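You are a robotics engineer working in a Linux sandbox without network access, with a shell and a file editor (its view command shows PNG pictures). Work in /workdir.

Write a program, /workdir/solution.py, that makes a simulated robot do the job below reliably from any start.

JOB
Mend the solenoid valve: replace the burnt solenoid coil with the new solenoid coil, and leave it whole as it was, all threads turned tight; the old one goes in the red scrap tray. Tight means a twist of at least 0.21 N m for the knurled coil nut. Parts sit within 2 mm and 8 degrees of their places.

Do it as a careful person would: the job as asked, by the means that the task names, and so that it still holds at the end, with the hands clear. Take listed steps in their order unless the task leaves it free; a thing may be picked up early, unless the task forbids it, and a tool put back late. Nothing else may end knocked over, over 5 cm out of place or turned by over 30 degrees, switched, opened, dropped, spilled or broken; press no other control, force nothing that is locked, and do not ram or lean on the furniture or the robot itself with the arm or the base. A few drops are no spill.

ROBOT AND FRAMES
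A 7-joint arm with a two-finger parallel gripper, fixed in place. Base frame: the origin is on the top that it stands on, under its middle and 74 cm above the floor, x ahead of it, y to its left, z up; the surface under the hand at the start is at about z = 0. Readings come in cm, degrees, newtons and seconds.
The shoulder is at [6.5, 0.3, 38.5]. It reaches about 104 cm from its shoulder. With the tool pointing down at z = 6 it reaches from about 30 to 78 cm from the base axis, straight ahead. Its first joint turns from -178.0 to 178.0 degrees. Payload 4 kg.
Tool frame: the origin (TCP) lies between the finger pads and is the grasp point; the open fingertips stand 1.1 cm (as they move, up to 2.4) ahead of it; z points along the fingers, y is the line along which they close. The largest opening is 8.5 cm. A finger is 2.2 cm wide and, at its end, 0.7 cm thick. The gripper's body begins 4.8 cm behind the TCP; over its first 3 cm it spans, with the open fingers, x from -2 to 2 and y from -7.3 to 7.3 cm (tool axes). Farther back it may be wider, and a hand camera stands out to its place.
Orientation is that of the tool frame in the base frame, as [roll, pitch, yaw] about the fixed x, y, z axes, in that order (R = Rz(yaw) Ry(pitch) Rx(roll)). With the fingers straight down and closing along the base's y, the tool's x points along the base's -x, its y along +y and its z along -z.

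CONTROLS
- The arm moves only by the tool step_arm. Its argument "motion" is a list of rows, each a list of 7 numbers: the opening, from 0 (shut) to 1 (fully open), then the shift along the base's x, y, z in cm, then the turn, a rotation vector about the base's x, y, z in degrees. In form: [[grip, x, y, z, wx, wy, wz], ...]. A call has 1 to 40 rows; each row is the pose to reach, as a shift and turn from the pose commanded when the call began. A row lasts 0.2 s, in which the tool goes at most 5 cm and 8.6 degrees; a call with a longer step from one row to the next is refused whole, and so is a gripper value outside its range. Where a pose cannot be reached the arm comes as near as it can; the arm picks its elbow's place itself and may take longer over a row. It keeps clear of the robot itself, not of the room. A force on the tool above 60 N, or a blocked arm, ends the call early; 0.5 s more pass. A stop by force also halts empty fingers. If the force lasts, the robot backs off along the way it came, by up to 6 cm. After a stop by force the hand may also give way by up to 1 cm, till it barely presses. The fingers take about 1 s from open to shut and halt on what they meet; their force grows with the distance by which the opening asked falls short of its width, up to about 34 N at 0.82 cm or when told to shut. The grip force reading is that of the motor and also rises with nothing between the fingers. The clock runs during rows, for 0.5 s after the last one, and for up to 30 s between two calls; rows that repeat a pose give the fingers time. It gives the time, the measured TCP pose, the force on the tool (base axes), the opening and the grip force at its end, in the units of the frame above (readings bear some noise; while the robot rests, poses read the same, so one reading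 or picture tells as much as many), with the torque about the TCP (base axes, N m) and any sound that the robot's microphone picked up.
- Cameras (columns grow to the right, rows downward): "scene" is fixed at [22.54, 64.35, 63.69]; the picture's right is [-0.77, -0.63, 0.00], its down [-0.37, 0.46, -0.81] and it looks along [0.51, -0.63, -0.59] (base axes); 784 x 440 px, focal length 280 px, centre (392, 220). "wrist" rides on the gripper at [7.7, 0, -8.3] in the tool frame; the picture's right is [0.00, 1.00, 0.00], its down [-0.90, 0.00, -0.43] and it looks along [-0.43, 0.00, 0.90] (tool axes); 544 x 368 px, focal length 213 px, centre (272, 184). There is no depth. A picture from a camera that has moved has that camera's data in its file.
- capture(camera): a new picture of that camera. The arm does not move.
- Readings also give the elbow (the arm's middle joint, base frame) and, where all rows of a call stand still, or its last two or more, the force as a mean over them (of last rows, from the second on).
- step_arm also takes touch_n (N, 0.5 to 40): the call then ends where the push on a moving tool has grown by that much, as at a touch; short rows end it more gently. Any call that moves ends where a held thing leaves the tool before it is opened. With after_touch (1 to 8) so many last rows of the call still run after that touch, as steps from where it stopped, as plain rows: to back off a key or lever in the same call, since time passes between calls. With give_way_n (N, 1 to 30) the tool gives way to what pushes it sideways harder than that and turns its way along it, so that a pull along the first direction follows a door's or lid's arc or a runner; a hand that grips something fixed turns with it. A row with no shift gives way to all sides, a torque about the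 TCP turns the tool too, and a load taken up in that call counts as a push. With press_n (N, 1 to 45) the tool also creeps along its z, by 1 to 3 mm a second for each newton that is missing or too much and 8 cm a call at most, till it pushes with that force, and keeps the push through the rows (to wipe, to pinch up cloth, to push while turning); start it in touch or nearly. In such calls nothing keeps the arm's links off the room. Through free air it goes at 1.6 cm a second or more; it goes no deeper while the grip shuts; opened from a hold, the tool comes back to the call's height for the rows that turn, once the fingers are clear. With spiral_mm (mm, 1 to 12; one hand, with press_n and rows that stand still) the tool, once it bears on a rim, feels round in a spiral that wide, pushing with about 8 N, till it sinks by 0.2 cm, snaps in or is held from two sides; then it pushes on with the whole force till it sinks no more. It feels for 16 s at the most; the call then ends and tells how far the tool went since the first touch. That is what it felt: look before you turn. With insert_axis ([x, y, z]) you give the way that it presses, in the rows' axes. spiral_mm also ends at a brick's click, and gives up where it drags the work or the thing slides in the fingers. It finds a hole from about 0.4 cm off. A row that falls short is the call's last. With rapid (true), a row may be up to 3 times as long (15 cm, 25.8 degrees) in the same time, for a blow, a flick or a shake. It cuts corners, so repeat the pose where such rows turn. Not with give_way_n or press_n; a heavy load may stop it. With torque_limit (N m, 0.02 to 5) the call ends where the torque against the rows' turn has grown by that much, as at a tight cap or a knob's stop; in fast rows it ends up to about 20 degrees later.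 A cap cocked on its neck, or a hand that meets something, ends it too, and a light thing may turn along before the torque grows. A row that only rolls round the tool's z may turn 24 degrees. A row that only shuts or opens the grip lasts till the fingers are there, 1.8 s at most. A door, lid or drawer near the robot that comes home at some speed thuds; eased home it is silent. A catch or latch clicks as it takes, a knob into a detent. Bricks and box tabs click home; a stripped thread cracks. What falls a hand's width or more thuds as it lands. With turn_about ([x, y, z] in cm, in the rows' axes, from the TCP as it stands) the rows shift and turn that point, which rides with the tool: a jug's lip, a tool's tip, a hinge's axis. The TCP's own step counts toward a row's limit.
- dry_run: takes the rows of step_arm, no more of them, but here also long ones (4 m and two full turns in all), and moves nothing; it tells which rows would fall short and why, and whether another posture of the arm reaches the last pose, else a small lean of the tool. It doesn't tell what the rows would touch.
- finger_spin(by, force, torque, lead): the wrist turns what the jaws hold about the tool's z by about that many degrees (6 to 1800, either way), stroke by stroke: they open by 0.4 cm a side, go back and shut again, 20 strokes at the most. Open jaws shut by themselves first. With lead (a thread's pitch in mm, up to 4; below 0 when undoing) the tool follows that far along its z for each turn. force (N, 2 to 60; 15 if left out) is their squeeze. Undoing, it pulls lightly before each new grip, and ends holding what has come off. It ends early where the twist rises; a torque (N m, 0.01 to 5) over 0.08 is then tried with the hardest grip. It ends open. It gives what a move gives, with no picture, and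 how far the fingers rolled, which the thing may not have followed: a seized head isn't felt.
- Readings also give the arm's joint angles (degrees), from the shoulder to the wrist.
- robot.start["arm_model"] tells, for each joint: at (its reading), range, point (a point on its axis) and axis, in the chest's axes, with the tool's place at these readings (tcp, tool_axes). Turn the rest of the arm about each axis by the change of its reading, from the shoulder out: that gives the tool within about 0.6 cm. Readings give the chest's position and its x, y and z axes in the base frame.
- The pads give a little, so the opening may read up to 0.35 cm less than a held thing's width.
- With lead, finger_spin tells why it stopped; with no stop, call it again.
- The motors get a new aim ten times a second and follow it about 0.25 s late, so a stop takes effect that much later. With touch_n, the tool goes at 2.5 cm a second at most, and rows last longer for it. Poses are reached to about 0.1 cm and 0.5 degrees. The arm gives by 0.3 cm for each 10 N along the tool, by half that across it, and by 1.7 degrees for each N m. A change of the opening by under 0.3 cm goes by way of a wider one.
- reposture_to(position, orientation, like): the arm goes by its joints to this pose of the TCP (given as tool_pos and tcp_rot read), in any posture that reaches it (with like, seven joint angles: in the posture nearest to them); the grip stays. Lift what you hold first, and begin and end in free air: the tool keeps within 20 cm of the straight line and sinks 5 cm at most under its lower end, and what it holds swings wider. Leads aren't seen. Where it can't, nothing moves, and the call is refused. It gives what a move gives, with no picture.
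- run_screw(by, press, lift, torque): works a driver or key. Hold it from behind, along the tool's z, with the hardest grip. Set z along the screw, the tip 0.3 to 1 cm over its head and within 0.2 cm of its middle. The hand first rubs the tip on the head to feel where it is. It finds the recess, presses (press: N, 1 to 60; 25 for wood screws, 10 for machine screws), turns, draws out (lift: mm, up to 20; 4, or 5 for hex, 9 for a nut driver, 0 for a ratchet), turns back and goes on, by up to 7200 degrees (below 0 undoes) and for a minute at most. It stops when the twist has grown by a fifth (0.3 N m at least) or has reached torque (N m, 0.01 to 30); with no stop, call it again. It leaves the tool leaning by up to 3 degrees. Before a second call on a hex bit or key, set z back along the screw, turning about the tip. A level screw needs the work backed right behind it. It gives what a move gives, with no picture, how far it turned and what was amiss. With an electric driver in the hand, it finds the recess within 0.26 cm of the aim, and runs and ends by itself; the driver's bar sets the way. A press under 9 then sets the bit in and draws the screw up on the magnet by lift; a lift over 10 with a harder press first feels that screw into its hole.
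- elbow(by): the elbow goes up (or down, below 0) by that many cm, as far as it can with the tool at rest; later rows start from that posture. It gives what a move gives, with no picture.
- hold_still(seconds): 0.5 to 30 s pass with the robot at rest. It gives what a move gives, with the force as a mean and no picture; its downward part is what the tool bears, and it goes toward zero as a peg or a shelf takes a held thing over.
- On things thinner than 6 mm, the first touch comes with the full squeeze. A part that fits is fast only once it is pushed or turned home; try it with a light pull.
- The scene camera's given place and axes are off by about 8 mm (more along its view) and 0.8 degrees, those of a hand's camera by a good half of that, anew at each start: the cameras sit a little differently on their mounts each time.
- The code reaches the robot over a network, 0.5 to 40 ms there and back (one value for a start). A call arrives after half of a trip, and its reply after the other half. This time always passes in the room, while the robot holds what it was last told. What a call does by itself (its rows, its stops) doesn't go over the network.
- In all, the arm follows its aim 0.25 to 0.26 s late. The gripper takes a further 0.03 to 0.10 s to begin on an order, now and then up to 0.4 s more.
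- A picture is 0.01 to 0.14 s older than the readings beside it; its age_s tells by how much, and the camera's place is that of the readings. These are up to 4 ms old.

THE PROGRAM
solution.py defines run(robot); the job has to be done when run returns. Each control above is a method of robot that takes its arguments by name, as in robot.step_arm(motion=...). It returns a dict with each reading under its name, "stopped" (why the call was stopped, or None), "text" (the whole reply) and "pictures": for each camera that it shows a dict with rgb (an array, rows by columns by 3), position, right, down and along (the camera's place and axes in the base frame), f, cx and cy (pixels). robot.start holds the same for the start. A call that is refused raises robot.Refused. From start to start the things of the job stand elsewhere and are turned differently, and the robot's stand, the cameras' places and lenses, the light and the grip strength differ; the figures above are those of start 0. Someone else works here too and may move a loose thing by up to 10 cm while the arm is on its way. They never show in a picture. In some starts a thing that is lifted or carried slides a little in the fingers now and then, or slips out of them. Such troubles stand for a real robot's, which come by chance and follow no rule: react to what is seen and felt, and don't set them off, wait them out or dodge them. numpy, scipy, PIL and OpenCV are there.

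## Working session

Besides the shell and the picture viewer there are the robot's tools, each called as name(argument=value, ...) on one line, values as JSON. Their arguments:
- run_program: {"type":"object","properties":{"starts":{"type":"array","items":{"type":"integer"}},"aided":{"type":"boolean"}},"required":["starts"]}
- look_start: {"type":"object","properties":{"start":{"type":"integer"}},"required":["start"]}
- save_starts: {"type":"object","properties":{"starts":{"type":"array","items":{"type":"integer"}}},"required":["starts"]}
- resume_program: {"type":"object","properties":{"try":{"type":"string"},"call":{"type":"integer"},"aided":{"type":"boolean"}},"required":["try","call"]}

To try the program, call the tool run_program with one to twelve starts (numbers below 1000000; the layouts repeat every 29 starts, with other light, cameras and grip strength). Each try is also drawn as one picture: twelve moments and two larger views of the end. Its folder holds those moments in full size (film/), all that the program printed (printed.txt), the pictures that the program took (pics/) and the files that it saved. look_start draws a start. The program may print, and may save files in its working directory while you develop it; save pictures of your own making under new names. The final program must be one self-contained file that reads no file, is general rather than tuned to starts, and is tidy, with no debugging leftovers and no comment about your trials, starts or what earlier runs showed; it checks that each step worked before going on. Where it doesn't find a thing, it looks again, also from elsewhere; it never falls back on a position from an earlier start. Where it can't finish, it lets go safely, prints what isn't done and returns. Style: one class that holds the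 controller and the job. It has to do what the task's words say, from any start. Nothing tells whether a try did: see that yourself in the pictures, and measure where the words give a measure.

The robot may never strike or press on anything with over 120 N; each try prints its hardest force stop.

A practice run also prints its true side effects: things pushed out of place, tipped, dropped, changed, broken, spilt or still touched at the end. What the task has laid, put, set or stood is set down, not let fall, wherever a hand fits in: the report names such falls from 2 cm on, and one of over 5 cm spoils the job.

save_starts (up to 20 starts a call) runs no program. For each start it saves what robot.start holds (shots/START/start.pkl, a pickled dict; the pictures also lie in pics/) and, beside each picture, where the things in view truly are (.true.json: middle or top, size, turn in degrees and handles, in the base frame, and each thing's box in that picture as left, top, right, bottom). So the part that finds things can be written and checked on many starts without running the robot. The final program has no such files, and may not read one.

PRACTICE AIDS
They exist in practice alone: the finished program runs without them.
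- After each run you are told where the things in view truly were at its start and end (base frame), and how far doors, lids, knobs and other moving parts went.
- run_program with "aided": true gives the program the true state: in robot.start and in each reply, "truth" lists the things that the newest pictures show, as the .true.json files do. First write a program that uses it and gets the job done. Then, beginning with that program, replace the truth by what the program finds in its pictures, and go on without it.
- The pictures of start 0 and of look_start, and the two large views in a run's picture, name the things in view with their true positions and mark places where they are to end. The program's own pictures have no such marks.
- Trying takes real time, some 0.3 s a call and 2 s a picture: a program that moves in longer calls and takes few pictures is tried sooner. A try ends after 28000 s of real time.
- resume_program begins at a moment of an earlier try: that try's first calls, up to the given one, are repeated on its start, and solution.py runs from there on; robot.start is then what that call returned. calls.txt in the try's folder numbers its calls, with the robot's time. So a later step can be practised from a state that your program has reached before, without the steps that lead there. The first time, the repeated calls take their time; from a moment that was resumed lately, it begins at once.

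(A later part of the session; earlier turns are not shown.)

```bash
cd /workdir; ls; md5sum solution.py final_v8.py; wc -l part1.py part2.py; cat part2.py
```

```text
ba.py
ba2.py
bench1046.png
cache
col.py
crop.py
dev.py
ds.py
ds2.py
e1.py
e10.py
e11.py
e12.py
e13.py
e14.py
e15.py
e2.py
e3.py
e4.py
e5.py
e6.py
e7.py
e8.py
e9.py
ed.py
fault.py
fault2.py
fault3.py
fault4.py
fault5.py
fault6.py
final.py
final_v5.py
final_v6.py
final_v8.py
fix.pkl
fm.py
fp.py
fp1.png
fp2.py
fp3.py
job1046.pkl
kin.py
lg.sh
lib0.py
mont.py
off.py
offp.py
part1.py
part1_v1.py
part1_v2.py
part1_v3.py
part1_v4.py
part1_v5.py
part1_v6.py
part1_v7.py
part2.py
part2_v1.py
part2_v2.py
part2_v3.py
part2_v4.py
part2_v5.py
part2_v6.py
part2_v7.py
pics
probe.py
pv.py
pv1.png
pv2.png
r1046.py
r_nut.pkl
r_other.pkl
runs
shots
slides.py
solution.py
start0
t1.py
t10.py
t11.py
t12.py
t13.py
t14.py
t15.py
t16.py
t17.py
t18.py
t19.py
t2.py
t20.py
t21.py
t22.py
t23.py
t24.py
t25.py
t26.py
t27.py
t28.py
t29.py
t3.py
t30.py
t31.py
t32.py
t33.py
t34.py
t35.py
t36.py
t37.py
t38.py
t39.py
t4.py
t40.py
t41.py
t42.py
t43.py
t44.py
t45.py
t5.py
t6.py
t7.py
t8.py
t9.py
v
vis.py
vis0.py
494a1d5cdffa2d1891f0fe040b657e8e  solution.py
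494a1d5cdffa2d1891f0fe040b657e8e  final_v8.py
  410 part1.py
  832 part2.py
 1242 total


# ---------------------------------------------------------------- the job

STEM_TOP = 15.9
PALM_STOP = 11.3          # the lowest TCP over the stem at which the palm stays off its tip
BLOCK_TOP, PLATE_TOP, TRAY_FLOOR = 4.32, 0.44, 0.4
THREAD_PITCH, THREAD_LENGTH = 0.15, 0.9
STROKE = 220              # how far the wrist turns the nut in one grip
TORQUES = (0.42, 0.32)    # N m: asked of the last turn, the second where the fingers slip at the first
PITCHES = (-30, -15, 0, 15, 30, 38, 45, 52, 60)   # of the hand just above the bench
LOOK_HEIGHT = 22
CLEAR_MATCH, FAIR_MATCH = 0.72, 0.55
KNURL_ALLOWANCE = 0.22    # the quality that the stripes of a lying nut take from its match
KNURL_BLUR = 0.3          # the least shift of the nut in the fingers that a picture tells reliably
EVEN_CONTRAST = 1.65      # between that of a part's plain end and that of its ringed end
SEARCH_RANGE = 72         # how far from the valve a part is looked for
CLUTTER_TOP = 27          # how high unknown things on the bench are taken to be

# How far a fit may go in x, y, z and about x, y, z.
ON_LEVEL, ON_STEM, ANYHOW = (1, 1, 0, 0, 0, 15), (0.1, 0.1, 0.5, 1, 1, 15), (0.3, 0.3, 0.3, 4, 4, 8)

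TOPSY = place(axes=turn([180, 0, 0]))

MAP_X, MAP_Y = np.arange(-70.0, 111), np.arange(-110.0, 111)
CELLS = np.dstack([*np.meshgrid(MAP_X, MAP_Y), np.zeros((len(MAP_Y), len(MAP_X)))])


def lying(pose):
    return 25 < tilt(pose) < 155


def righting(grip):
    """The pitch of the hand at which a part that is gripped like this stands upright."""
    return np.degrees(np.arctan2(grip[0, 2], -grip[2, 2]))


def lowest_corner(tool, gap):
    return tool[2, 3] + 2.35 * tool[2, 2] - 1.1 * abs(tool[2, 0]) - (gap / 2 + 0.7) * abs(tool[2, 1])


def unlikeness(tool, other):
    """How far apart, in plan, the fingers or the corners of the hand's body are in these two poses."""
    corners = np.array([[0, 0, 0], [5, 0, -9], [-5, 0, -9]])
    return apart(carry(tool, corners), carry(other, corners)).max()


def circle(radius, z):
    return np.c_[disc(radius), np.full(24, z)]


def within(pose, points, *half_sides):
    """Which points lie, in plan, inside a rectangle about this pose."""
    return (np.abs(carry(np.linalg.inv(pose), points))[..., :2] < half_sides).all(-1)


def loose_part(name, model, tones, radius, half, seat, depth):
    """half is half its height, seat the height of its middle on the valve, depth the TCP's height over its middle."""
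    return Bag(name=name, model=model, tones=tones, radius=radius, half=half, seat=seat, depth=depth,
               lug=half > 2, tumbles=half > 0.8, pose=None, grip=None, fell=False)


class ValveRepair:
    """Strips the valve's stem, scraps the burnt coil and builds the stack again with the new one.

    A step that may work at another go raises InterruptedError; RuntimeError ends the job.
    """

    def __init__(self, robot):
        self.robot, self.reading = robot, robot.start
        self.opening, self.held = 1.0, None
        self.mount, self.valve = np.eye(4), None
        self.in_sight, self.bare = np.zeros((2, *CELLS.shape[:2]))  # how often each cell was seen, and seen as bench
        self.shunned = []                                           # places where a part could not be set down
        self.blocked = []                                           # tool poses that something kept the hand from
        self.nut = loose_part('coil nut', NUT, [BRASS, SHINY_BRASS], 1.5, 0.85, 15.85, 1.8)
        self.upper = loose_part('sound coil', COIL, [BLACK], 2.1, 2.14, 12.85, 1.65)
        self.spacer = loose_part('spacer', SPACER, [STEEL], 2.1, 0.46, 10.25, 1.95)
        self.burnt = loose_part('burnt coil', BURNT_COIL, [BROWN], 2.1, 2.14, 7.65, 3.7)
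        self.new = loose_part('new coil', COIL, [BLACK], 2.1, 2.14, 7.65, 2.95)
        self.tray = loose_part('scrap tray', TRAY, [RED], 6.5, 0, 0, 0)
        self.parts = [self.nut, self.upper, self.spacer, self.burnt, self.new]

    def run(self):
        steps = [('find the valve', self.find_valve), ('find the tray', self.find, self.tray),
                 ('find the new coil', self.find, self.new), ('take off the nut', self.take_off, self.nut),
                 ('take off the sound coil', self.take_off, self.upper),
                 ('take off the spacer', self.take_off, self.spacer), ('scrap the burnt coil', self.scrap),
                 ('fit the new coil', self.put_on, self.new), ('fit the spacer', self.put_on, self.spacer),
                 ('fit the sound coil', self.put_on, self.upper), ('screw the nut tight', self.screw_on),
                 ('check the tray', self.scrap), ('check the valve', self.inspect)]
        try:
            while steps:
                self.persist(*steps[0][1:])
                steps.pop(0)
        except Exception as trouble:
            print(f'Stopped: {trouble}. Not done: {"; ".join(step[0] for step in steps)}.')
        self.withdraw()

    def persist(self, step, *arguments):
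        for _ in range(10):
            try:
                return step(*arguments)
            except InterruptedError as trouble:
                last = trouble
                self.recover()
        raise RuntimeError(last)

    def recover(self):
        """Empties the hand without letting anything fall, and takes it up out of the way."""
        for _ in range(5):
            with contextlib.suppress(InterruptedError):
                if self.held:
                    self.lift()
                    self.park()
                self.jaws(max(self.opening, 0.6))
                return self.lift()
        raise RuntimeError('the hand could not be freed')

    def withdraw(self):
        try:
            self.recover()
            self.move(raised(self.tool, max(0, 28 - self.tool[2, 3])))
        except (InterruptedError, RuntimeError, self.robot.Refused) as trouble:
            print(f'The hand could not be taken clear: {trouble}.')

    # ------------------------------------------------------------ moving

    @property
    def tool(self):
        axes = Rotation.from_euler('xyz', self.reading['tcp_rot'], degrees=True).as_matrix()
        return place(self.reading['tool_pos'], axes)

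    @property
    def gap(self):
        return self.reading['finger_gap']

    @property
    def stem(self):
        return self.valve[:3, 3]

    def step(self, rows, **guard):
        """Runs rows of shift and turn; tells whether the guard ended them, and notices a lost part."""
        motion = [[float(number) for number in (self.opening, *row)] for row in rows]
        self.reading = self.robot.step_arm(motion=motion, **guard)
        stopped, part = self.reading['stopped'] or '', self.held
        if part:
            part.pose = self.tool @ part.grip
            if self.gap < 2 * part.radius - 1:
                self.held, part.fell = None, True
                self.reading = self.robot.hold_still(seconds=1.5)
                raise InterruptedError(f'the {part.name} slipped out of the fingers')
        if stopped and 'asked' not in stopped:
            raise InterruptedError(stopped)
        return bool(stopped)

    def jaws(self, opening):
        self.opening = opening
        self.step(np.zeros((2, 6)))

    def path(self, goal, pace=4.0):
        """Poses on the straight way to goal; the wrist turns the way that stays within its range."""
        start = self.tool
        (first, first_lean), (last, last_lean) = swing_and_lean(start), swing_and_lean(goal)
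        here, there = (bearing(carry(pose, WRIST) - SHOULDER) for pose in (start, goal))
        wound = wrap(first - here)
        wound += 360 * np.round((self.reading['joint angles'][6] - wound) / 360)
        swing, shift = wrap(last - there) - wound + wrap(there - here), goal[:3, 3] - start[:3, 3]
        count = int(1 + max(np.linalg.norm(shift) / pace, (abs(swing) + np.linalg.norm(last_lean - first_lean)) / 8))
        return [place(start[:3, 3] + share * shift, turn(first_lean + share * (last_lean - first_lean))
                      @ posed(0, first + share * swing)[:3, :3]) for share in np.arange(1, count + 1) / count]

    def move(self, goal, pace=None, **guard):
        """Goes straight to goal at pace cm a row; tells whether the guard stopped it short."""
        for _ in range(6):
            start, poses = self.tool, self.path(goal, pace or (2.0 if self.held else 4.0))
            rows = [np.r_[pose[:3, 3] - start[:3, 3],
                          Rotation.from_matrix(pose[:3, :3] @ start[:3, :3].T).as_rotvec(degrees=True)]
                    for pose in poses[:38]]
            if self.step(rows + rows[-1:] * 2, **guard):
                return True
            if len(poses) <= 38:
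                break
        return False

    def settle(self, goal, tolerance=0.05):
        for _ in range(3):
            self.move(goal)
            if np.linalg.norm(self.tool[:3, 3] - goal[:3, 3]) < tolerance:
                return
        if np.linalg.norm(self.tool[:3, 3] - goal[:3, 3]) > 0.5:
            raise InterruptedError('the arm fell short of a pose')

    def lift(self):
        """Straight up till the hand and what it holds are off the bench, and off the stem if near it.

        A part that catches on the stem is put back and let go.
        """
        start, part = self.tool, self.held
        lowest = part.pose[2, 3] - part.half if part else start[2, 3] - 2.4
        near = self.valve is not None and apart(start[:3, 3], self.stem) < 6
        rise = (STEM_TOP + 1.5 if near else 5) - lowest
        guard = {'touch_n': 20} if part and self.on_stem(part) else {}
        if rise > 0 and self.move(raised(start, rise), pace=1.2, **guard):
            self.move(start, pace=0.4, touch_n=15)
            self.let_go()
            raise InterruptedError(f'the {part.name} catches on the stem')

    def overlook(self, outward):
        """Takes the hand high over the bench in this direction, with the arm in its plain posture."""
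        goal = posed(56 * heading(outward) + 42 * UP, outward)
        with contextlib.suppress(InterruptedError):
            self.move(raised(self.tool, 42 - self.tool[2, 3]))
        if self.tool[2, 3] < CLUTTER_TOP + 7:
            self.move(goal)
        if self.tool[2, 3] < CLUTTER_TOP + 7:
            self.move(place(4 * unit(self.tool[:3, 3] * FLAT)) @ self.tool, touch_n=8)
            raise InterruptedError('the arm is too folded to rise')
        try:
            self.reading = self.robot.reposture_to(position=goal[:3, 3].tolist(), orientation=[180, 0, outward],
                                                   like=[outward, 20, 0, 80, 0, 80, 0])
        except self.robot.Refused:
            self.move(goal)

    def travel(self, goal):
        """Up, across and down to goal, as high as the things on the way ask for. A contorted arm is unwound first."""
        joints = self.reading['joint angles']
        if not self.held and (abs(joints[2]) > 85 or abs(joints[4]) > 100 or joints[5] < 0):
            self.overlook(bearing(self.tool[:3, 3]))
        start, obstacles = self.tool, self.obstacles(self.held, sheer=True)
        way = [start] + self.path(goal, 2.5)
        for height in np.arange(max(start[2, 3], goal[2, 3]), 46, 1.5):
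            if self.room([raised(pose, height - pose[2, 3]) for pose in way], self.gap, obstacles, self.held) > 1.2:
                break
        if height > start[2, 3] + 0.3:
            self.move(raised(start, height - start[2, 3]), pace=1.2 if self.held else None)
        if height > goal[2, 3] + 0.3:
            self.move(raised(goal, height - goal[2, 3]))
        if self.room([goal], self.gap, obstacles, self.held) > 0:
            self.move(goal)
        elif self.move(goal, touch_n=12):
            self.blocked.append(goal)
            self.move(raised(self.tool, 5))
            raise InterruptedError('the hand met something on its way down')

    def twist(self, angle, **guard):
        """Rolls the hand about the stem (anticlockwise from above undoes); with shut fingers it follows the thread."""
        rise = THREAD_PITCH * angle / 360 if self.opening == 0 else 0
        shares = np.r_[np.linspace(0, 1, int(abs(angle) / 14) + 2)[1:], 1]
        return self.step(np.outer(shares, [0, 0, rise, 0, 0, angle]), **guard)

    # ------------------------------------------------------------ what is where

    def on_stem(self, part):
        return part.pose is not None and apart(part.pose[:3, 3], self.stem) < 0.6 and tilt(part.pose) < 15

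    def seated(self, part):
        return self.on_stem(part) and part.pose[2, 3] < part.seat + 0.1

    def support(self, points):
        """The height of what a part at these points would rest on."""
        return np.select([within(self.valve, points, 3.7, 5.4), within(self.valve, points, 5, 8), self.in_tray(points)],
                         [BLOCK_TOP, PLATE_TOP, TRAY_FLOOR])

    def in_tray(self, points):
        return self.tray.pose is not None and within(self.tray.pose, points, 5.4, 6.4)

    def others(self, part):
        """The valve and all parts but this one, as one model."""
        return join(moved(BODY, self.valve), *[moved(other.model, other.pose) for other in self.parts
                                               if other is not part and other.pose is not None])

    def note_footprint(self, thing, pose):
        """Counts the ground under a known thing as bench, so that only unknown things remain as clutter."""
        outline = carry(pose, thing.edge)[:, :2] - CELLS[0, 0, :2]
        ground = cv2.fillConvexPoly(np.zeros(self.bare.shape, np.uint8), cv2.convexHull(outline.astype(np.int32)), 1)
        self.bare[cv2.dilate(ground, np.ones((7, 7))) > 0] = np.inf

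    def open_bench(self, share=0.25):
        """For each cell its distance from the clutter (above 0) or into it (below 0).

        Bench is what looked like it in more than this share of the pictures: plain card may do so in a few.
< truncated lines 414-664 >
...lug + swing, pitch)[:3, :3], part.depth - 2.2)
                awkward = not in_reach(posed(self.stem + 15 * UP, bearing(self.valve[:3, 0]) + swing))
                cost = abs(swing) / 120 + 3 * (pitch > 0) + pitch / 10
                yield cost + part.lug * ((35 < abs(swing) < 145) + 3 * awkward), pose
            return
        axis = part.pose[:3, 2]
        if lying(part.pose):
            ways = [(bearing(axis) + swing, roll) for swing in (0, 180) for roll in (0, -12, 12, -24, 24)]
        else:
            ways = [(lug + swing, 0) for swing in range(0, 360, 15)]
        for (azimuth, roll), pitch in itertools.product(ways, PITCHES):
            pose = self.pinch(part, turn(roll * axis) @ posed(0, azimuth, pitch)[:3, :3], -1)
            upright = righting(np.linalg.inv(pose) @ part.pose)
            cost = min(extra + np.abs(wrap(upright + quarter - np.array(PITCHES))).min() / 10
                       for quarter, extra in ((0, 0), (90, 3), (-90, 3)))
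            on_lug = part.lug * abs(pose[:3, 1] @ part.pose[:3, 0])
            yield cost * (part is not self.burnt) + abs(pitch) / 40 + abs(roll) / 10 + on_lug, pose

    def choose(self, options, gap, obstacles):
        """Of these (cost, tool pose) the best pose that the arm reaches with room around the hand."""
        best, least = None, np.inf
        for cost, pose in sorted(options, key=lambda option: option[0]):
            if cost < least and in_reach(pose) and in_reach(raised(pose, 15)):
                room = self.room([raised(pose, rise) for rise in (0, 2, 5, 9)], gap, obstacles)
                cost += 2 * max(0, 1.5 - room) + (10 - 20 * room) * (room < 0)
                cost += sum(15 * max(0, 1 - unlikeness(pose, other) / 6) for other in self.blocked)
                if cost < least:
                    best, least = pose, cost
        if best is None:
            raise RuntimeError('a place that the hand has to go to is out of reach')
        return best

    def take(self, part):
        """Grips the part, which has just been found, and lifts it."""
        if self.on_stem(part) and part is self.nut:
            return self.unscrew()
        if self.on_stem(part):
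            swing = wrap(bearing(part.pose[:3, 0]) - bearing(self.stem)) if part.lug else 0
            pose = self.face_valve(max(part.pose[2, 3] + part.depth, PALM_STOP))
            if part.lug:
                pose = posed(pose[:3, 3], bearing(self.stem) + (swing if abs(swing) < 150 else wrap(swing + 180)))
            self.opening = (2 * part.radius + 1.8) / 8.5
            self.travel(raised(pose, 20 - pose[2, 3]))
            self.move(raised(pose, 1.5))
        else:
            self.opening = (2 * part.radius + 2.2) / 8.5
            pose = self.choose(self.grasps(part), 8.5 * self.opening, self.obstacles(part))
            self.travel(raised(pose, 4 + part.half))
            match = best_of(self.look(), part.model, [part.pose], ON_LEVEL, self.others(part), reach=4)
            if match.quality < (0.3 if part.fell else 0.45):
                raise InterruptedError(f'the {part.name} is no longer where it was')
            pose[:3, 3] += match.pose[:3, 3] - part.pose[:3, 3]
            part.pose = match.pose
        if self.move(pose, pace=0.5, touch_n=8):
            self.blocked.append(pose)
            self.move(raised(self.tool, 4))
            raise InterruptedError(f'the fingers met something on their way to the {part.name}')
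        self.settle(pose, 0.08)
        self.clasp(part)
        self.lift()

    def clasp(self, part):
        wide = self.opening
        self.jaws(0)
        if not 2 * part.radius - 0.6 < self.gap < 2 * part.radius + 1.3:
            self.jaws(wide)
            raise InterruptedError(f'the fingers missed the {part.name}')
        self.held, part.grip = part, np.linalg.inv(self.tool) @ part.pose
        part.grip[1, 3] *= self.gap > 2 * part.radius + 0.4

    def let_go(self):
        self.held = None
        self.jaws(min(1.0, (self.gap + 1.7) / 8.5))

    def lower(self, pose):
        """Sets the held part down by touch, with the tool at about this pose; a place that fails is not used again."""
        part = self.held
        try:
            self.travel(raised(pose, 4.5))
            if not self.move(raised(pose, -1.5), pace=0.3, touch_n=3) or self.tool[2, 3] > pose[2, 3] + 1.2:
                raise InterruptedError(f'the {part.name} found no footing')
        except InterruptedError:
            if self.held:
                self.shunned.append((pose @ part.grip)[:3, 3])
            raise
        self.let_go()
        self.move(raised(self.tool, 6))

    def resting(self, point, azimuth, pitch):
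        """The tool pose at which the held part rests on this point."""
        part, pose = self.held, posed(0, azimuth, pitch)
        lie = pose @ part.grip
        bottom = min(carry(lie, part.model.edge)[:, 2].min(), lowest_corner(pose, self.gap))
        return place(point - lie[:3, 3] * FLAT - bottom * UP) @ pose

    def footings(self, outward):
        """Ways to set the held part down, as (cost, azimuth, pitch).

        Within 30 degrees of upright it rights itself. Else it is laid with its top outward, ready for a better grip.
        """
        part = self.held
        if tilt(part.grip) > 170:
            front = bearing(self.valve[:3, 0]) + part.lug * bearing(part.grip[:3, 0])
            return [(abs(swing) / 60, front + swing, 0) for swing in (0, -30, 30, -60, 60, 180)]
        ways, exact = [], np.clip(righting(part.grip), PITCHES[0], PITCHES[-1])
        for swing, pitch in itertools.product(range(-135, 136, 15), (*PITCHES, exact)):
            lie = posed(0, outward + swing, pitch) @ part.grip
            cost = abs(pitch) / 40 + abs(swing) / 120
            if tilt(lie) < 30:
                ways.append((cost + tilt(lie) / 9, outward + swing, pitch))
            elif abs(tilt(lie) - 90) < 25:
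                askew = abs(wrap(bearing(lie[:3, 2]) - outward))
                ways.append((cost + 5 + abs(tilt(lie) - 90) / 5 + askew / 60, outward + swing, pitch))
        return ways or [(abs(swing) / 60, outward + swing, 0) for swing in (0, -60, 60)]

    def park(self):
        """Sets the held part down on free bench near the valve, as nearly upright as the grip allows."""
        part = self.held
        self.gauge()
        tipped, obstacles, depth = tilt(part.grip) <= 170, self.obstacles(part), self.open_bench()
        cells = CELLS[::3, ::3][depth[::3, ::3] > 7]
        cells = cells[(apart(cells) > 45) & (apart(cells) < (62 if tipped else 68))]
        space = np.minimum(obstacles.query(cells + UP)[0], 10 if tipped else 7.5)
        detour = (apart(cells, part.pose[:3, 3]) + apart(cells, self.stem)) / (12 if tipped else 20)
        cost = detour - space - np.minimum(pick(depth, cells - CELLS[0, 0]), 16) / 8
        cost += sum(20 * (apart(cells, spot) < 10) for spot in self.shunned)
        options = [(cost[index] + extra, self.resting(cells[index], azimuth, pitch)) for index in np.argsort(cost)[:30]
                   for extra, azimuth, pitch in self.footings(bearing(cells[index]))]
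        part.fell = part.fell or tipped
        self.lower(self.choose(options, self.gap + 2.1, obstacles))

    def fetch(self, part):
        """Ends with the part held straight in the fingers over the stem, standing it up and gripping anew as needed."""
        for _ in range(8):
            self.find(part)
            self.take(part)
            straight = not part.fell and self.gauge() and part.grip[2, 2] < -np.cos(np.radians(8))
            if straight and in_reach(self.mounting(part, 20)):
                return
            self.park()
        raise RuntimeError(f'the {part.name} could not be gripped straight')

    # ------------------------------------------------------------ taking the valve apart

    def nut_grip(self, side):
        """The tool pose round the nut at the start of a stroke: side is -1 for undoing, 1 for doing up."""
        return posed(self.stem + (self.nut.pose[2, 3] + self.nut.depth) * UP, bearing(self.stem) + side * STROKE / 2)

    def unscrew(self):
        """Turns the nut back, stroke by stroke, till a light pull lifts it; ends holding it."""
        nut = self.nut
        self.opening = 0.5
        self.travel(raised(self.nut_grip(-1), 3.5))
        for _ in range(16):
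            self.settle(self.nut_grip(-1), 0.08)
            self.clasp(nut)
            self.held = None
            self.twist(STROKE)
            nut.pose = raised(nut.pose, THREAD_PITCH * STROKE / 360)
            if nut.pose[2, 3] > nut.seat + 0.75 * THREAD_LENGTH:
                height = self.tool[2, 3]
                self.step(np.outer([0.2, 0.4, 0.6, 0.6, 0.6, 0.6], [0, 0, 1, 0, 0, 0]))
                if self.tool[2, 3] > height + 0.35 and self.gap > 2:
                    self.held = nut
                    return self.lift()
                self.step([[0, 0, -0.6, 0, 0, 0]] * 2)
            self.jaws(0.47)
            self.twist(-STROKE)
            if nut.pose[2, 3] > nut.seat + 1.3 * THREAD_LENGTH:
                break
        raise InterruptedError('the nut does not come off')

    def take_off(self, part):
        """Takes the part off the stem and parks it; one that fell off on the way is looked for and left."""
        self.find(part)
        if self.on_stem(part):
            self.take(part)
            self.park()

    def scrap(self):
        """Sets the burnt coil down in the tray, and sees that it is there."""
        part = self.burnt
        for _ in range(5):
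            self.find(self.tray)
            self.find(part)
            if self.in_tray(part.pose[:3, 3]):
                return
            self.take(part)
            self.gauge()
            self.find(self.tray)
            middle = self.tray.pose[:3, 3] + TRAY_FLOOR * UP
            options = [(abs(swing) / 120 + pitch / 10 + near / 2,
                        self.resting(middle - near * unit(middle * FLAT), bearing(middle) + swing, pitch))
                       for swing in range(-150, 151, 30) for pitch in (0, 6, 12, 18, 24, 30) for near in (0, 1.5)]
            self.lower(self.choose(options, self.gap + 2.1, self.obstacles(part)))
        raise RuntimeError('the burnt coil is not in the tray')

    # ------------------------------------------------------------ putting it together

    def mounting(self, part, height):
        """The tool pose that holds the part on the stem's line with its middle at this height."""
        if part.lug:
            return raised(self.valve, height) @ np.linalg.inv(part.grip)
        pose = self.nut_grip(1) if part is self.nut else self.face_valve()
        return place(self.stem + height * UP - (pose @ part.grip)[:3, 3]) @ pose

    def hover(self, part):
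        """Brings the held part into line just over the stem's tip."""
        height = STEM_TOP + 1.2 + part.half
        self.travel(self.mounting(part, height))
        if not self.gauge():
            raise InterruptedError(f'the {part.name} sits askew in the fingers')
        self.settle(self.mounting(part, height))

    def slide_down(self, part):
        """Lowers the held part along the stem, feeling for the way where it catches, and lets go at its seat."""
        for aside in [0 * UP] + [0.12 * heading(angle) for angle in (0, 180, 90, 270)] + [0 * UP]:
            self.hover(part)
            goal = place(aside) @ self.mounting(part, part.seat - 0.5)
            goal[2, 3] = max(goal[2, 3], PALM_STOP)
            self.settle(raised(goal, self.tool[2, 3] - goal[2, 3]))
            self.move(goal, pace=0.4, touch_n=6)
            if self.tool[2, 3] < goal[2, 3] + 1.2:
                return self.let_go()
            self.lift()
        raise InterruptedError(f'the {part.name} does not go down the stem')

    def misturned(self, part):
        return wrap(bearing(part.pose[:3, 0]) - bearing(self.valve[:3, 0])) if part.lug else 0

    def put_on(self, part):
        """Puts the part on the stem and sees that it is down, a coil with its lug towards the ports."""
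        for _ in range(5):
            if self.seated(part) and abs(self.misturned(part)) < 4:
                return
            self.fetch(part)
            self.slide_down(part)
            self.lift()
            if not self.seen_on_stem(part):
                part.fell = True
                self.find(part)
        raise RuntimeError(f'the {part.name} does not sit right')

    def start_thread(self):
        nut = self.nut
        self.fetch(nut)
        self.hover(nut)
        touched = self.move(self.mounting(nut, nut.seat), pace=0.2, touch_n=4)
        if not touched or nut.pose[2, 3] > nut.seat + THREAD_LENGTH + 0.5:
            raise InterruptedError('the nut does not sit on the thread')
        self.held = None

    def screw_on(self):
        """Runs the nut down, stroke by stroke, and tightens it once it is seen to be home."""
        nut, jams = self.nut, 0
        self.start_thread()
        nut.pose = raised(self.valve, nut.seat)
        for _ in range(16):
            stiff = self.twist(-STROKE, torque_limit=0.17)
            self.jaws(0.47)
            if stiff:
                self.lift()
                if not self.seen_on_stem(nut):
                    nut.fell = True
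                    raise InterruptedError('the nut came off the stem')
                self.settle(self.nut_grip(1), 0.08)
                if self.seated(nut) and self.tighten():
                    return self.lift()
                jams += nut.pose[2, 3] > nut.seat + THREAD_LENGTH / 2
                if jams > 2:
                    raise InterruptedError('the nut jams on its thread')
            self.settle(self.nut_grip(1), 0.08)
            self.clasp(nut)
            self.held = None
        raise InterruptedError('the nut does not come tight')

    def tighten(self):
        """Tells whether the twist rose to a torque well over the one that counts as tight."""
        for torque in TORQUES:
            self.reading = self.robot.finger_spin(by=90, force=30, lead=10 * THREAD_PITCH, torque=torque)
            self.opening = 0.47
            if 'twist' in (self.reading['stopped'] or ''):
                return True
        return False

    def inspect(self):
        """A last look at the whole valve and at the way that each coil faces."""
        self.travel(self.face_valve())
        view = self.look()
        for part in (self.upper, self.new):
            poses = [raised(self.valve, part.seat) @ place(axes=turn(angle * UP)) for angle in range(-45, 46, 15)]
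            part.pose = best_of(view, part.model, poses, ON_STEM, self.others(part)).pose
            if abs(self.misturned(part)) > 8:
                raise RuntimeError(f'the {part.name} has turned on the stem')
        if likeness(view, self.others(self.burnt), np.eye(4)).quality < 0.6:
            raise RuntimeError('the valve does not look whole')


def run(robot):
    ValveRepair(robot).run()
```

```bash
cd /workdir; sed -n 255,515p part2.py
```

```text
        return part.pose is not None and apart(part.pose[:3, 3], self.stem) < 0.6 and tilt(part.pose) < 15

    def seated(self, part):
        return self.on_stem(part) and part.pose[2, 3] < part.seat + 0.1

    def support(self, points):
        """The height of what a part at these points would rest on."""
        return np.select([within(self.valve, points, 3.7, 5.4), within(self.valve, points, 5, 8), self.in_tray(points)],
                         [BLOCK_TOP, PLATE_TOP, TRAY_FLOOR])

    def in_tray(self, points):
        return self.tray.pose is not None and within(self.tray.pose, points, 5.4, 6.4)

    def others(self, part):
        """The valve and all parts but this one, as one model."""
        return join(moved(BODY, self.valve), *[moved(other.model, other.pose) for other in self.parts
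                                               if other is not part and other.pose is not None])

    def note_footprint(self, thing, pose):
        """Counts the ground under a known thing as bench, so that only unknown things remain as clutter."""
        outline = carry(pose, thing.edge)[:, :2] - CELLS[0, 0, :2]
        ground = cv2.fillConvexPoly(np.zeros(self.bare.shape, np.uint8), cv2.convexHull(outline.astype(np.int32)), 1)
        self.bare[cv2.dilate(ground, np.ones((7, 7))) > 0] = np.inf

    def open_bench(self, share=0.25):
        """For each cell its distance from the clutter (above 0) or into it (below 0).

        Bench is what looked like it in more than this share of the pictures: plain card may do so in a few.
        """
        bench = cv2.morphologyEx((self.bare > share * self.in_sight).astype(np.uint8), cv2.MORPH_CLOSE, np.ones((3, 3)))
        return cv2.distanceTransform(bench, cv2.DIST_L2, 5) - cv2.distanceTransform(1 - bench, cv2.DIST_L2, 5)

    def obstacles(self, part, sheer=False):
        """Points on everything but this part; clutter is taken to rise steeply from its foot, or even sheer."""
        depth = self.open_bench()
        near = apart(CELLS, self.stem) < SEARCH_RANGE + 20
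        clutter = near & (depth < 0)
        points = [CELLS[clutter] + np.minimum(-2.2 * depth[clutter], CLUTTER_TOP)[:, None] * UP, self.others(part).spot]
        if sheer:
            walls = near & (depth > -13) & (cv2.dilate((depth < -3).astype(np.uint8), np.ones((5, 5))) > 0)
            points += [CELLS[walls] + z * UP for z in range(CLUTTER_TOP, 0, -3)]
        if self.tray.pose is not None:
            points.append(carry(self.tray.pose, TRAY.edge))
        return cKDTree(np.vstack(points))

    @staticmethod
    def room(poses, gap, obstacles, held=None):
        """The least clearance of the hand, and of what it holds, at these poses."""
        balls = hand_balls(gap)
        if held:
            balls = np.vstack([balls, [*held.grip[:3, 3], max(held.half, 1.5)]])
        centres = np.array([carry(pose, balls[:, :3]) for pose in poses])
        above_bench = np.where(balls[:, 3] > 2.2, centres[..., 2], np.inf)
        return (np.minimum(obstacles.query(centres, distance_upper_bound=12)[0], above_bench) - balls[:, 3]).min()

    # ------------------------------------------------------------ looking

    def look(self):
        view = make_view(self.robot.capture(camera='wrist')['pictures']['wrist'], self.mount, self.tool, self.gap)
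        pixels = project(view, CELLS)
        self.in_sight += pick(view.free, pixels)
        self.bare += pick(view.bench, pixels)
        return view

    def look_at(self, point, height, azimuth=None):
        """A picture from straight above the point, or from as near to that as the arm reaches."""
        now = swing_and_lean(self.tool)[0] if azimuth is None else azimuth
        obstacles, options = self.obstacles(self.held, sheer=True), []
        for swing, pitch, short in itertools.product(range(-180, 180, 30), (0, 15, 30), range(0, 31, 6)):
            pose = posed(0, now + swing, pitch)
            pose[:3, 3] = point * FLAT + height * UP - 5.5 * heading(now + swing) - short * unit(point * FLAT)
            if in_reach(pose):
                tight = max(0, 2 - self.room([pose], self.gap, obstacles, self.held))
                ahead, _, below = carry(np.linalg.inv(pose), point * FLAT)
                out_of_sight = max(0, ahead - 0.28 * below - 2, 4 - ahead - 0.1 * below)
                options.append((abs(swing) / 60 + pitch / 5 + short / 2 + 3 * tight + 2 * out_of_sight, tight, pose))
        if not options:
            return self.look()
        _, tight, pose = min(options, key=lambda option: option[0])
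        self.travel(raised(pose, max(0, 33 - height) if tight > 1 else 0))
        return self.look()

    def face_valve(self, height=LOOK_HEIGHT):
        """The tool pose over the stem from which the camera sees the lugs."""
        outward = bearing(self.stem)
        return posed(self.stem + height * UP, outward + np.clip(wrap(bearing(self.valve[:3, 0]) - outward), -140, 140))

    def valve_in(self, view, *expected):
        """The best match for the valve under a patch that might be its nut, or where it is expected."""
        points = [*expected, *blobs(view, self.nut.tones, self.nut.seat + 0.5, self.nut.radius, 8)]
        matches = [best_of(view, VALVE, spun(place(point * FLAT), 15), ON_LEVEL, reach=4) for point in points]
        return max((match for match in matches if match.quality > 0.3), key=lambda match: match.quality, default=None)

    def find_valve(self):
        """Sweeps the bench for the valve, then measures it and the camera's mounting from several sides."""
        start = bearing(self.tool[:3, 3])
        for swing in (0, -40, -80, 40, 80, 120, -120):
            self.overlook(float(np.clip(start + swing, -150, 150)))
            match = self.valve_in(self.look())
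            if match:
                point = match.pose[:3, 3]
                self.move(posed(point + 36 * UP - 5.5 * unit(point), bearing(point)))
                views = [self.look()]
                match = self.valve_in(views[0], point)
            if match and match.quality > 0.5:
                break
        else:
            raise RuntimeError('the valve is not to be seen')
        self.valve = match.pose
        self.note_footprint(BODY, self.valve)
        front = self.face_valve(36)
        far_side = bearing(self.stem) - np.copysign(110, wrap(swing_and_lean(front)[0] - bearing(self.stem)))
        for pose in (posed(self.stem + 36 * UP, far_side), posed(self.stem + 21 * UP, far_side),
                     posed(self.stem + 21 * UP, bearing(self.stem)), self.face_valve(21), front):
            self.move(pose)
            views.append(self.look())
        self.mount, self.valve = calibrate(views, self.valve)
        if likeness(views[-2], VALVE, self.valve).quality < 0.6:
            raise InterruptedError('the valve could not be measured')
        for part in (self.nut, self.upper, self.spacer, self.burnt):
            part.pose = raised(self.valve, part.seat)

    def stances(self, view, part, point, step):
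        """The part tried at about this point in each way that it may rest, step degrees apart; likeliest first."""
        foot = point * FLAT + self.support(point) * (part is not self.tray) * UP
        poses = [place(foot + part.half * UP)]
        tumbled = part.fell and part.tumbles
        if tumbled:
            poses.append(poses[0] @ TOPSY)
        if part.lug or part is self.tray:
            poses = [pose for end in poses for pose in spun(end, step // 2 if part is self.tray else step)]
        for roll in ((-110, -55, 0, 55, 110, 180) if part.lug else (0,)) if tumbled else ():
            height = LUG_REACH if roll == 180 else part.radius
            poses += spun(place(foot + height * UP, turn([0, -90, 0]) @ turn(roll * UP)), step)
        matches = [centred(view, part.model, pose, 0.8 * part.radius) for pose in poses]
        enough = max(match.colour for match in matches) - 0.25
        return sorted((match for match in matches if match.colour > enough), key=lambda match: -match.evidence)

    def sightings(self, view, part, around=None):
        """Places in this picture where the part may be, off the stem and with bench round about; likeliest first."""
        others, depth, points = self.others(part), self.open_bench(0), [] if around is None else [around]
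        for level in (0, BLOCK_TOP) if part.fell else (0,):
            points += blobs(view, part.tones, level + max(part.half, 1), part.radius * (1.15 if part.lug else 1), 20,
                            lambda cells: abs(self.support(cells) - level) < 1)
            if part.fell and part is self.spacer:
                points += list(carry(self.valve, np.c_[grid(8, 2), np.full(81, level)]))

        def plausible(point):
            about = pick(depth, (point - CELLS[0, 0])[:2] + disc(1.3 * part.radius + 3))
            return (28 < apart(point) < 98 and apart(point, self.stem) < SEARCH_RANGE and (about > 0).mean() > 0.55
                    and (around is None or apart(point, around) < 2 + part.radius)
                    and (part is self.tray or unblocked(view, point[None], others)))
        matches = sorted((self.stances(view, part, point, 60)[0] for point in filter(plausible, points)),
                         key=lambda match: -match.quality)
        least = 0.35 if around is None else 0.15
        return [match.pose[:3, 3] for match in matches if match.quality > least and match.colour > 0.1]

    def close_look(self, part, spot):
        """The best match near this spot, seen from right above it."""
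        view, others = self.look_at(spot, LOOK_HEIGHT + 10 * (part is self.tray)), self.others(part)
        spots = self.sightings(view, part, spot)
        if not spots:
            return Bag(quality=0)
        poses = [match.pose for match in self.stances(view, part, spots[0], 15)[:10]]
        match = best_of(view, part.model, poses, ON_LEVEL, others, tries=10)
        if part.fell:
            tipped = best_of(view, part.model, [match.pose], ANYHOW, others)
            match = tipped if tipped.quality > match.quality + 0.08 else match
        if lying(match.pose) and part is self.nut:
            on_it, round_it = ((pick(view.tones, project(view, points), BRASS) > 0).mean()
                               for points in (carry(match.pose, NUT.spot), match.pose[:3, 3] + circle(2.4, 0)))
            match.quality = (match.quality + KNURL_ALLOWANCE) * (on_it > 0.25 and round_it < 0.15)
        if lying(match.pose) and match.quality > FAIR_MATCH:
            match.pose = self.right_way_round(part, match.pose)
        elif part is self.nut and part.fell:
            face = project(view, match.pose[:3, 3] + np.vstack([circle(r, part.half) for r in (0.6, 0.75, 0.9)]))
            bored = np.linalg.norm(pick(view.slope, face), axis=1).mean() > 0.07 * pick(view.image, face, 0).mean()
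            match.pose = place(match.pose[:3, 3], turn([180 * bored, 0, 0]))
        return match

    def right_way_round(self, part, pose):
        """Looks at each end of a lying part: a bright ring round a dark hole is a coil's top, or the nut's bottom."""
        def contrast(way):
            view = self.look_at(carry(way, 17 * UP), LOOK_HEIGHT, bearing(way[:3, 2]))
            ring, hole = (project(view, carry(way, circle(r, part.half))) + grid(2, 1)[:, None] for r in (1.1, 0.3))
            if not pick(view.free, ring).all():
                return EVEN_CONTRAST
            return (pick(view.image, ring, 1).mean(1) / (pick(view.image, hole, 1).mean(1) + 1)).max()
        marked = max(pose, pose @ TOPSY, key=contrast)
        return marked if part.lug else marked @ TOPSY

    def seen_on_stem(self, part):
        """Looks at the stem, from a second side if need be; if the part is on it, notes how it sits."""
        others, front = self.others(part), self.face_valve()
        aside = np.copysign(45, wrap(bearing(self.stem) - bearing(front[:3, 0])))
        for pose in (front, nudge(front, np.r_[0, 0, 1.5, 0, 0, aside])):
            self.travel(pose)
            view, heights = self.look(), np.arange(part.seat, STEM_TOP + part.half + 0.5, 0.8)
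            match = best_of(view, part.model, [raised(self.valve, z) for z in heights], ON_STEM, others)
            if part.lug:
                match = best_of(view, part.model, spun(match.pose, 15), ON_STEM, others)
            if match.quality > 0.5 and match.colour > 0.3:
                seated = match.pose[2, 3] < part.seat + (0.9 if part is self.spacer else 0.3)
                part.pose = place(self.stem + (part.seat if seated else match.pose[2, 3]) * UP,
                                  turn(bearing(match.pose[:3, 0]) * UP))
                part.fell = False
                return True
        return False

    def search(self, part):
        """Spots where the part may be, each twice at most: its last place, then all round it, then along the bench."""
        last, tried = self.stem if part.pose is None else part.pose[:3, 3], []
        route = [(last, 36, None)]
        route += [(last + reach * heading(angle), 34, angle) for reach in (14, 32) for angle in range(0, 360, 60)]
        route += [(60 * heading(angle), 34, angle)
                  for angle in np.clip(bearing(self.stem) + np.array([-35, -65, 0, 35, 65]), -150, 150)]
        if part.pose is not None and last[2] < 5:
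            yield last
        for point, height, azimuth in route:
            for spot in self.sightings(self.look_at(point, height, azimuth), part)[:3]:
                if sum(apart(spot, earlier) < 1.5 for earlier in tried) < 2:
                    tried.append(spot)
                    yield spot

    def find(self, part):
        """Notes where the part is now. Failing a clear match it may have been knocked over, and a fair one will do."""
        if part.pose is not None and apart(part.pose[:3, 3], self.stem) < 8 and self.seen_on_stem(part):
            return
        best = Bag(quality=0)
        for spot in self.search(part):
            best = max(best, self.close_look(part, spot), key=lambda match: match.quality)
            if best.quality > CLEAR_MATCH:
                break
        if best.quality < CLEAR_MATCH and not part.fell:
            part.fell = True
            return self.find(part)
        if best.quality < FAIR_MATCH:
            raise RuntimeError(f'the {part.name} is not to be found')
        part.pose = best.pose
        self.note_footprint(part.model, part.pose)
        if tilt(part.pose) < 8 and self.obstacles(part).query(part.pose[:3, 3])[0] > part.radius + 1.5:
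            part.fell = False

    def gauge(self):
        """Measures how the held part sits in the fingers, where it may have sagged or swung."""
        part, view = self.held, self.look()
        pads = self.tool @ place(1.6 * UP)
        swung = [pads @ place(axes=turn([0, lean, 0])) @ np.linalg.inv(pads) @ part.pose
                 for lean in (range(-60, 61, 10) if part.fell else (0, -7, 7))]
        matches = [best_of(view, part.model, [raised(pose, -sag) for pose in swung], ANYHOW, reach=6, tries=2)
                   for sag in np.arange(0, part.half + 0.3, 0.4)]
        drift_cost = 0 if part.fell else 25
        match = max(matches, key=lambda match: match.evidence - drift_cost * apart(match.pose[:3, 3], part.pose[:3, 3]))
        if match.quality < 0.4:
            return False
        if part is self.nut and apart(match.pose[:3, 3], part.pose[:3, 3]) < KNURL_BLUR:
            match.pose[:2, 3] = part.pose[:2, 3]
        part.pose, part.grip = match.pose, np.linalg.inv(self.tool) @ match.pose
        return True

    # ------------------------------------------------------------ taking up and setting down
```

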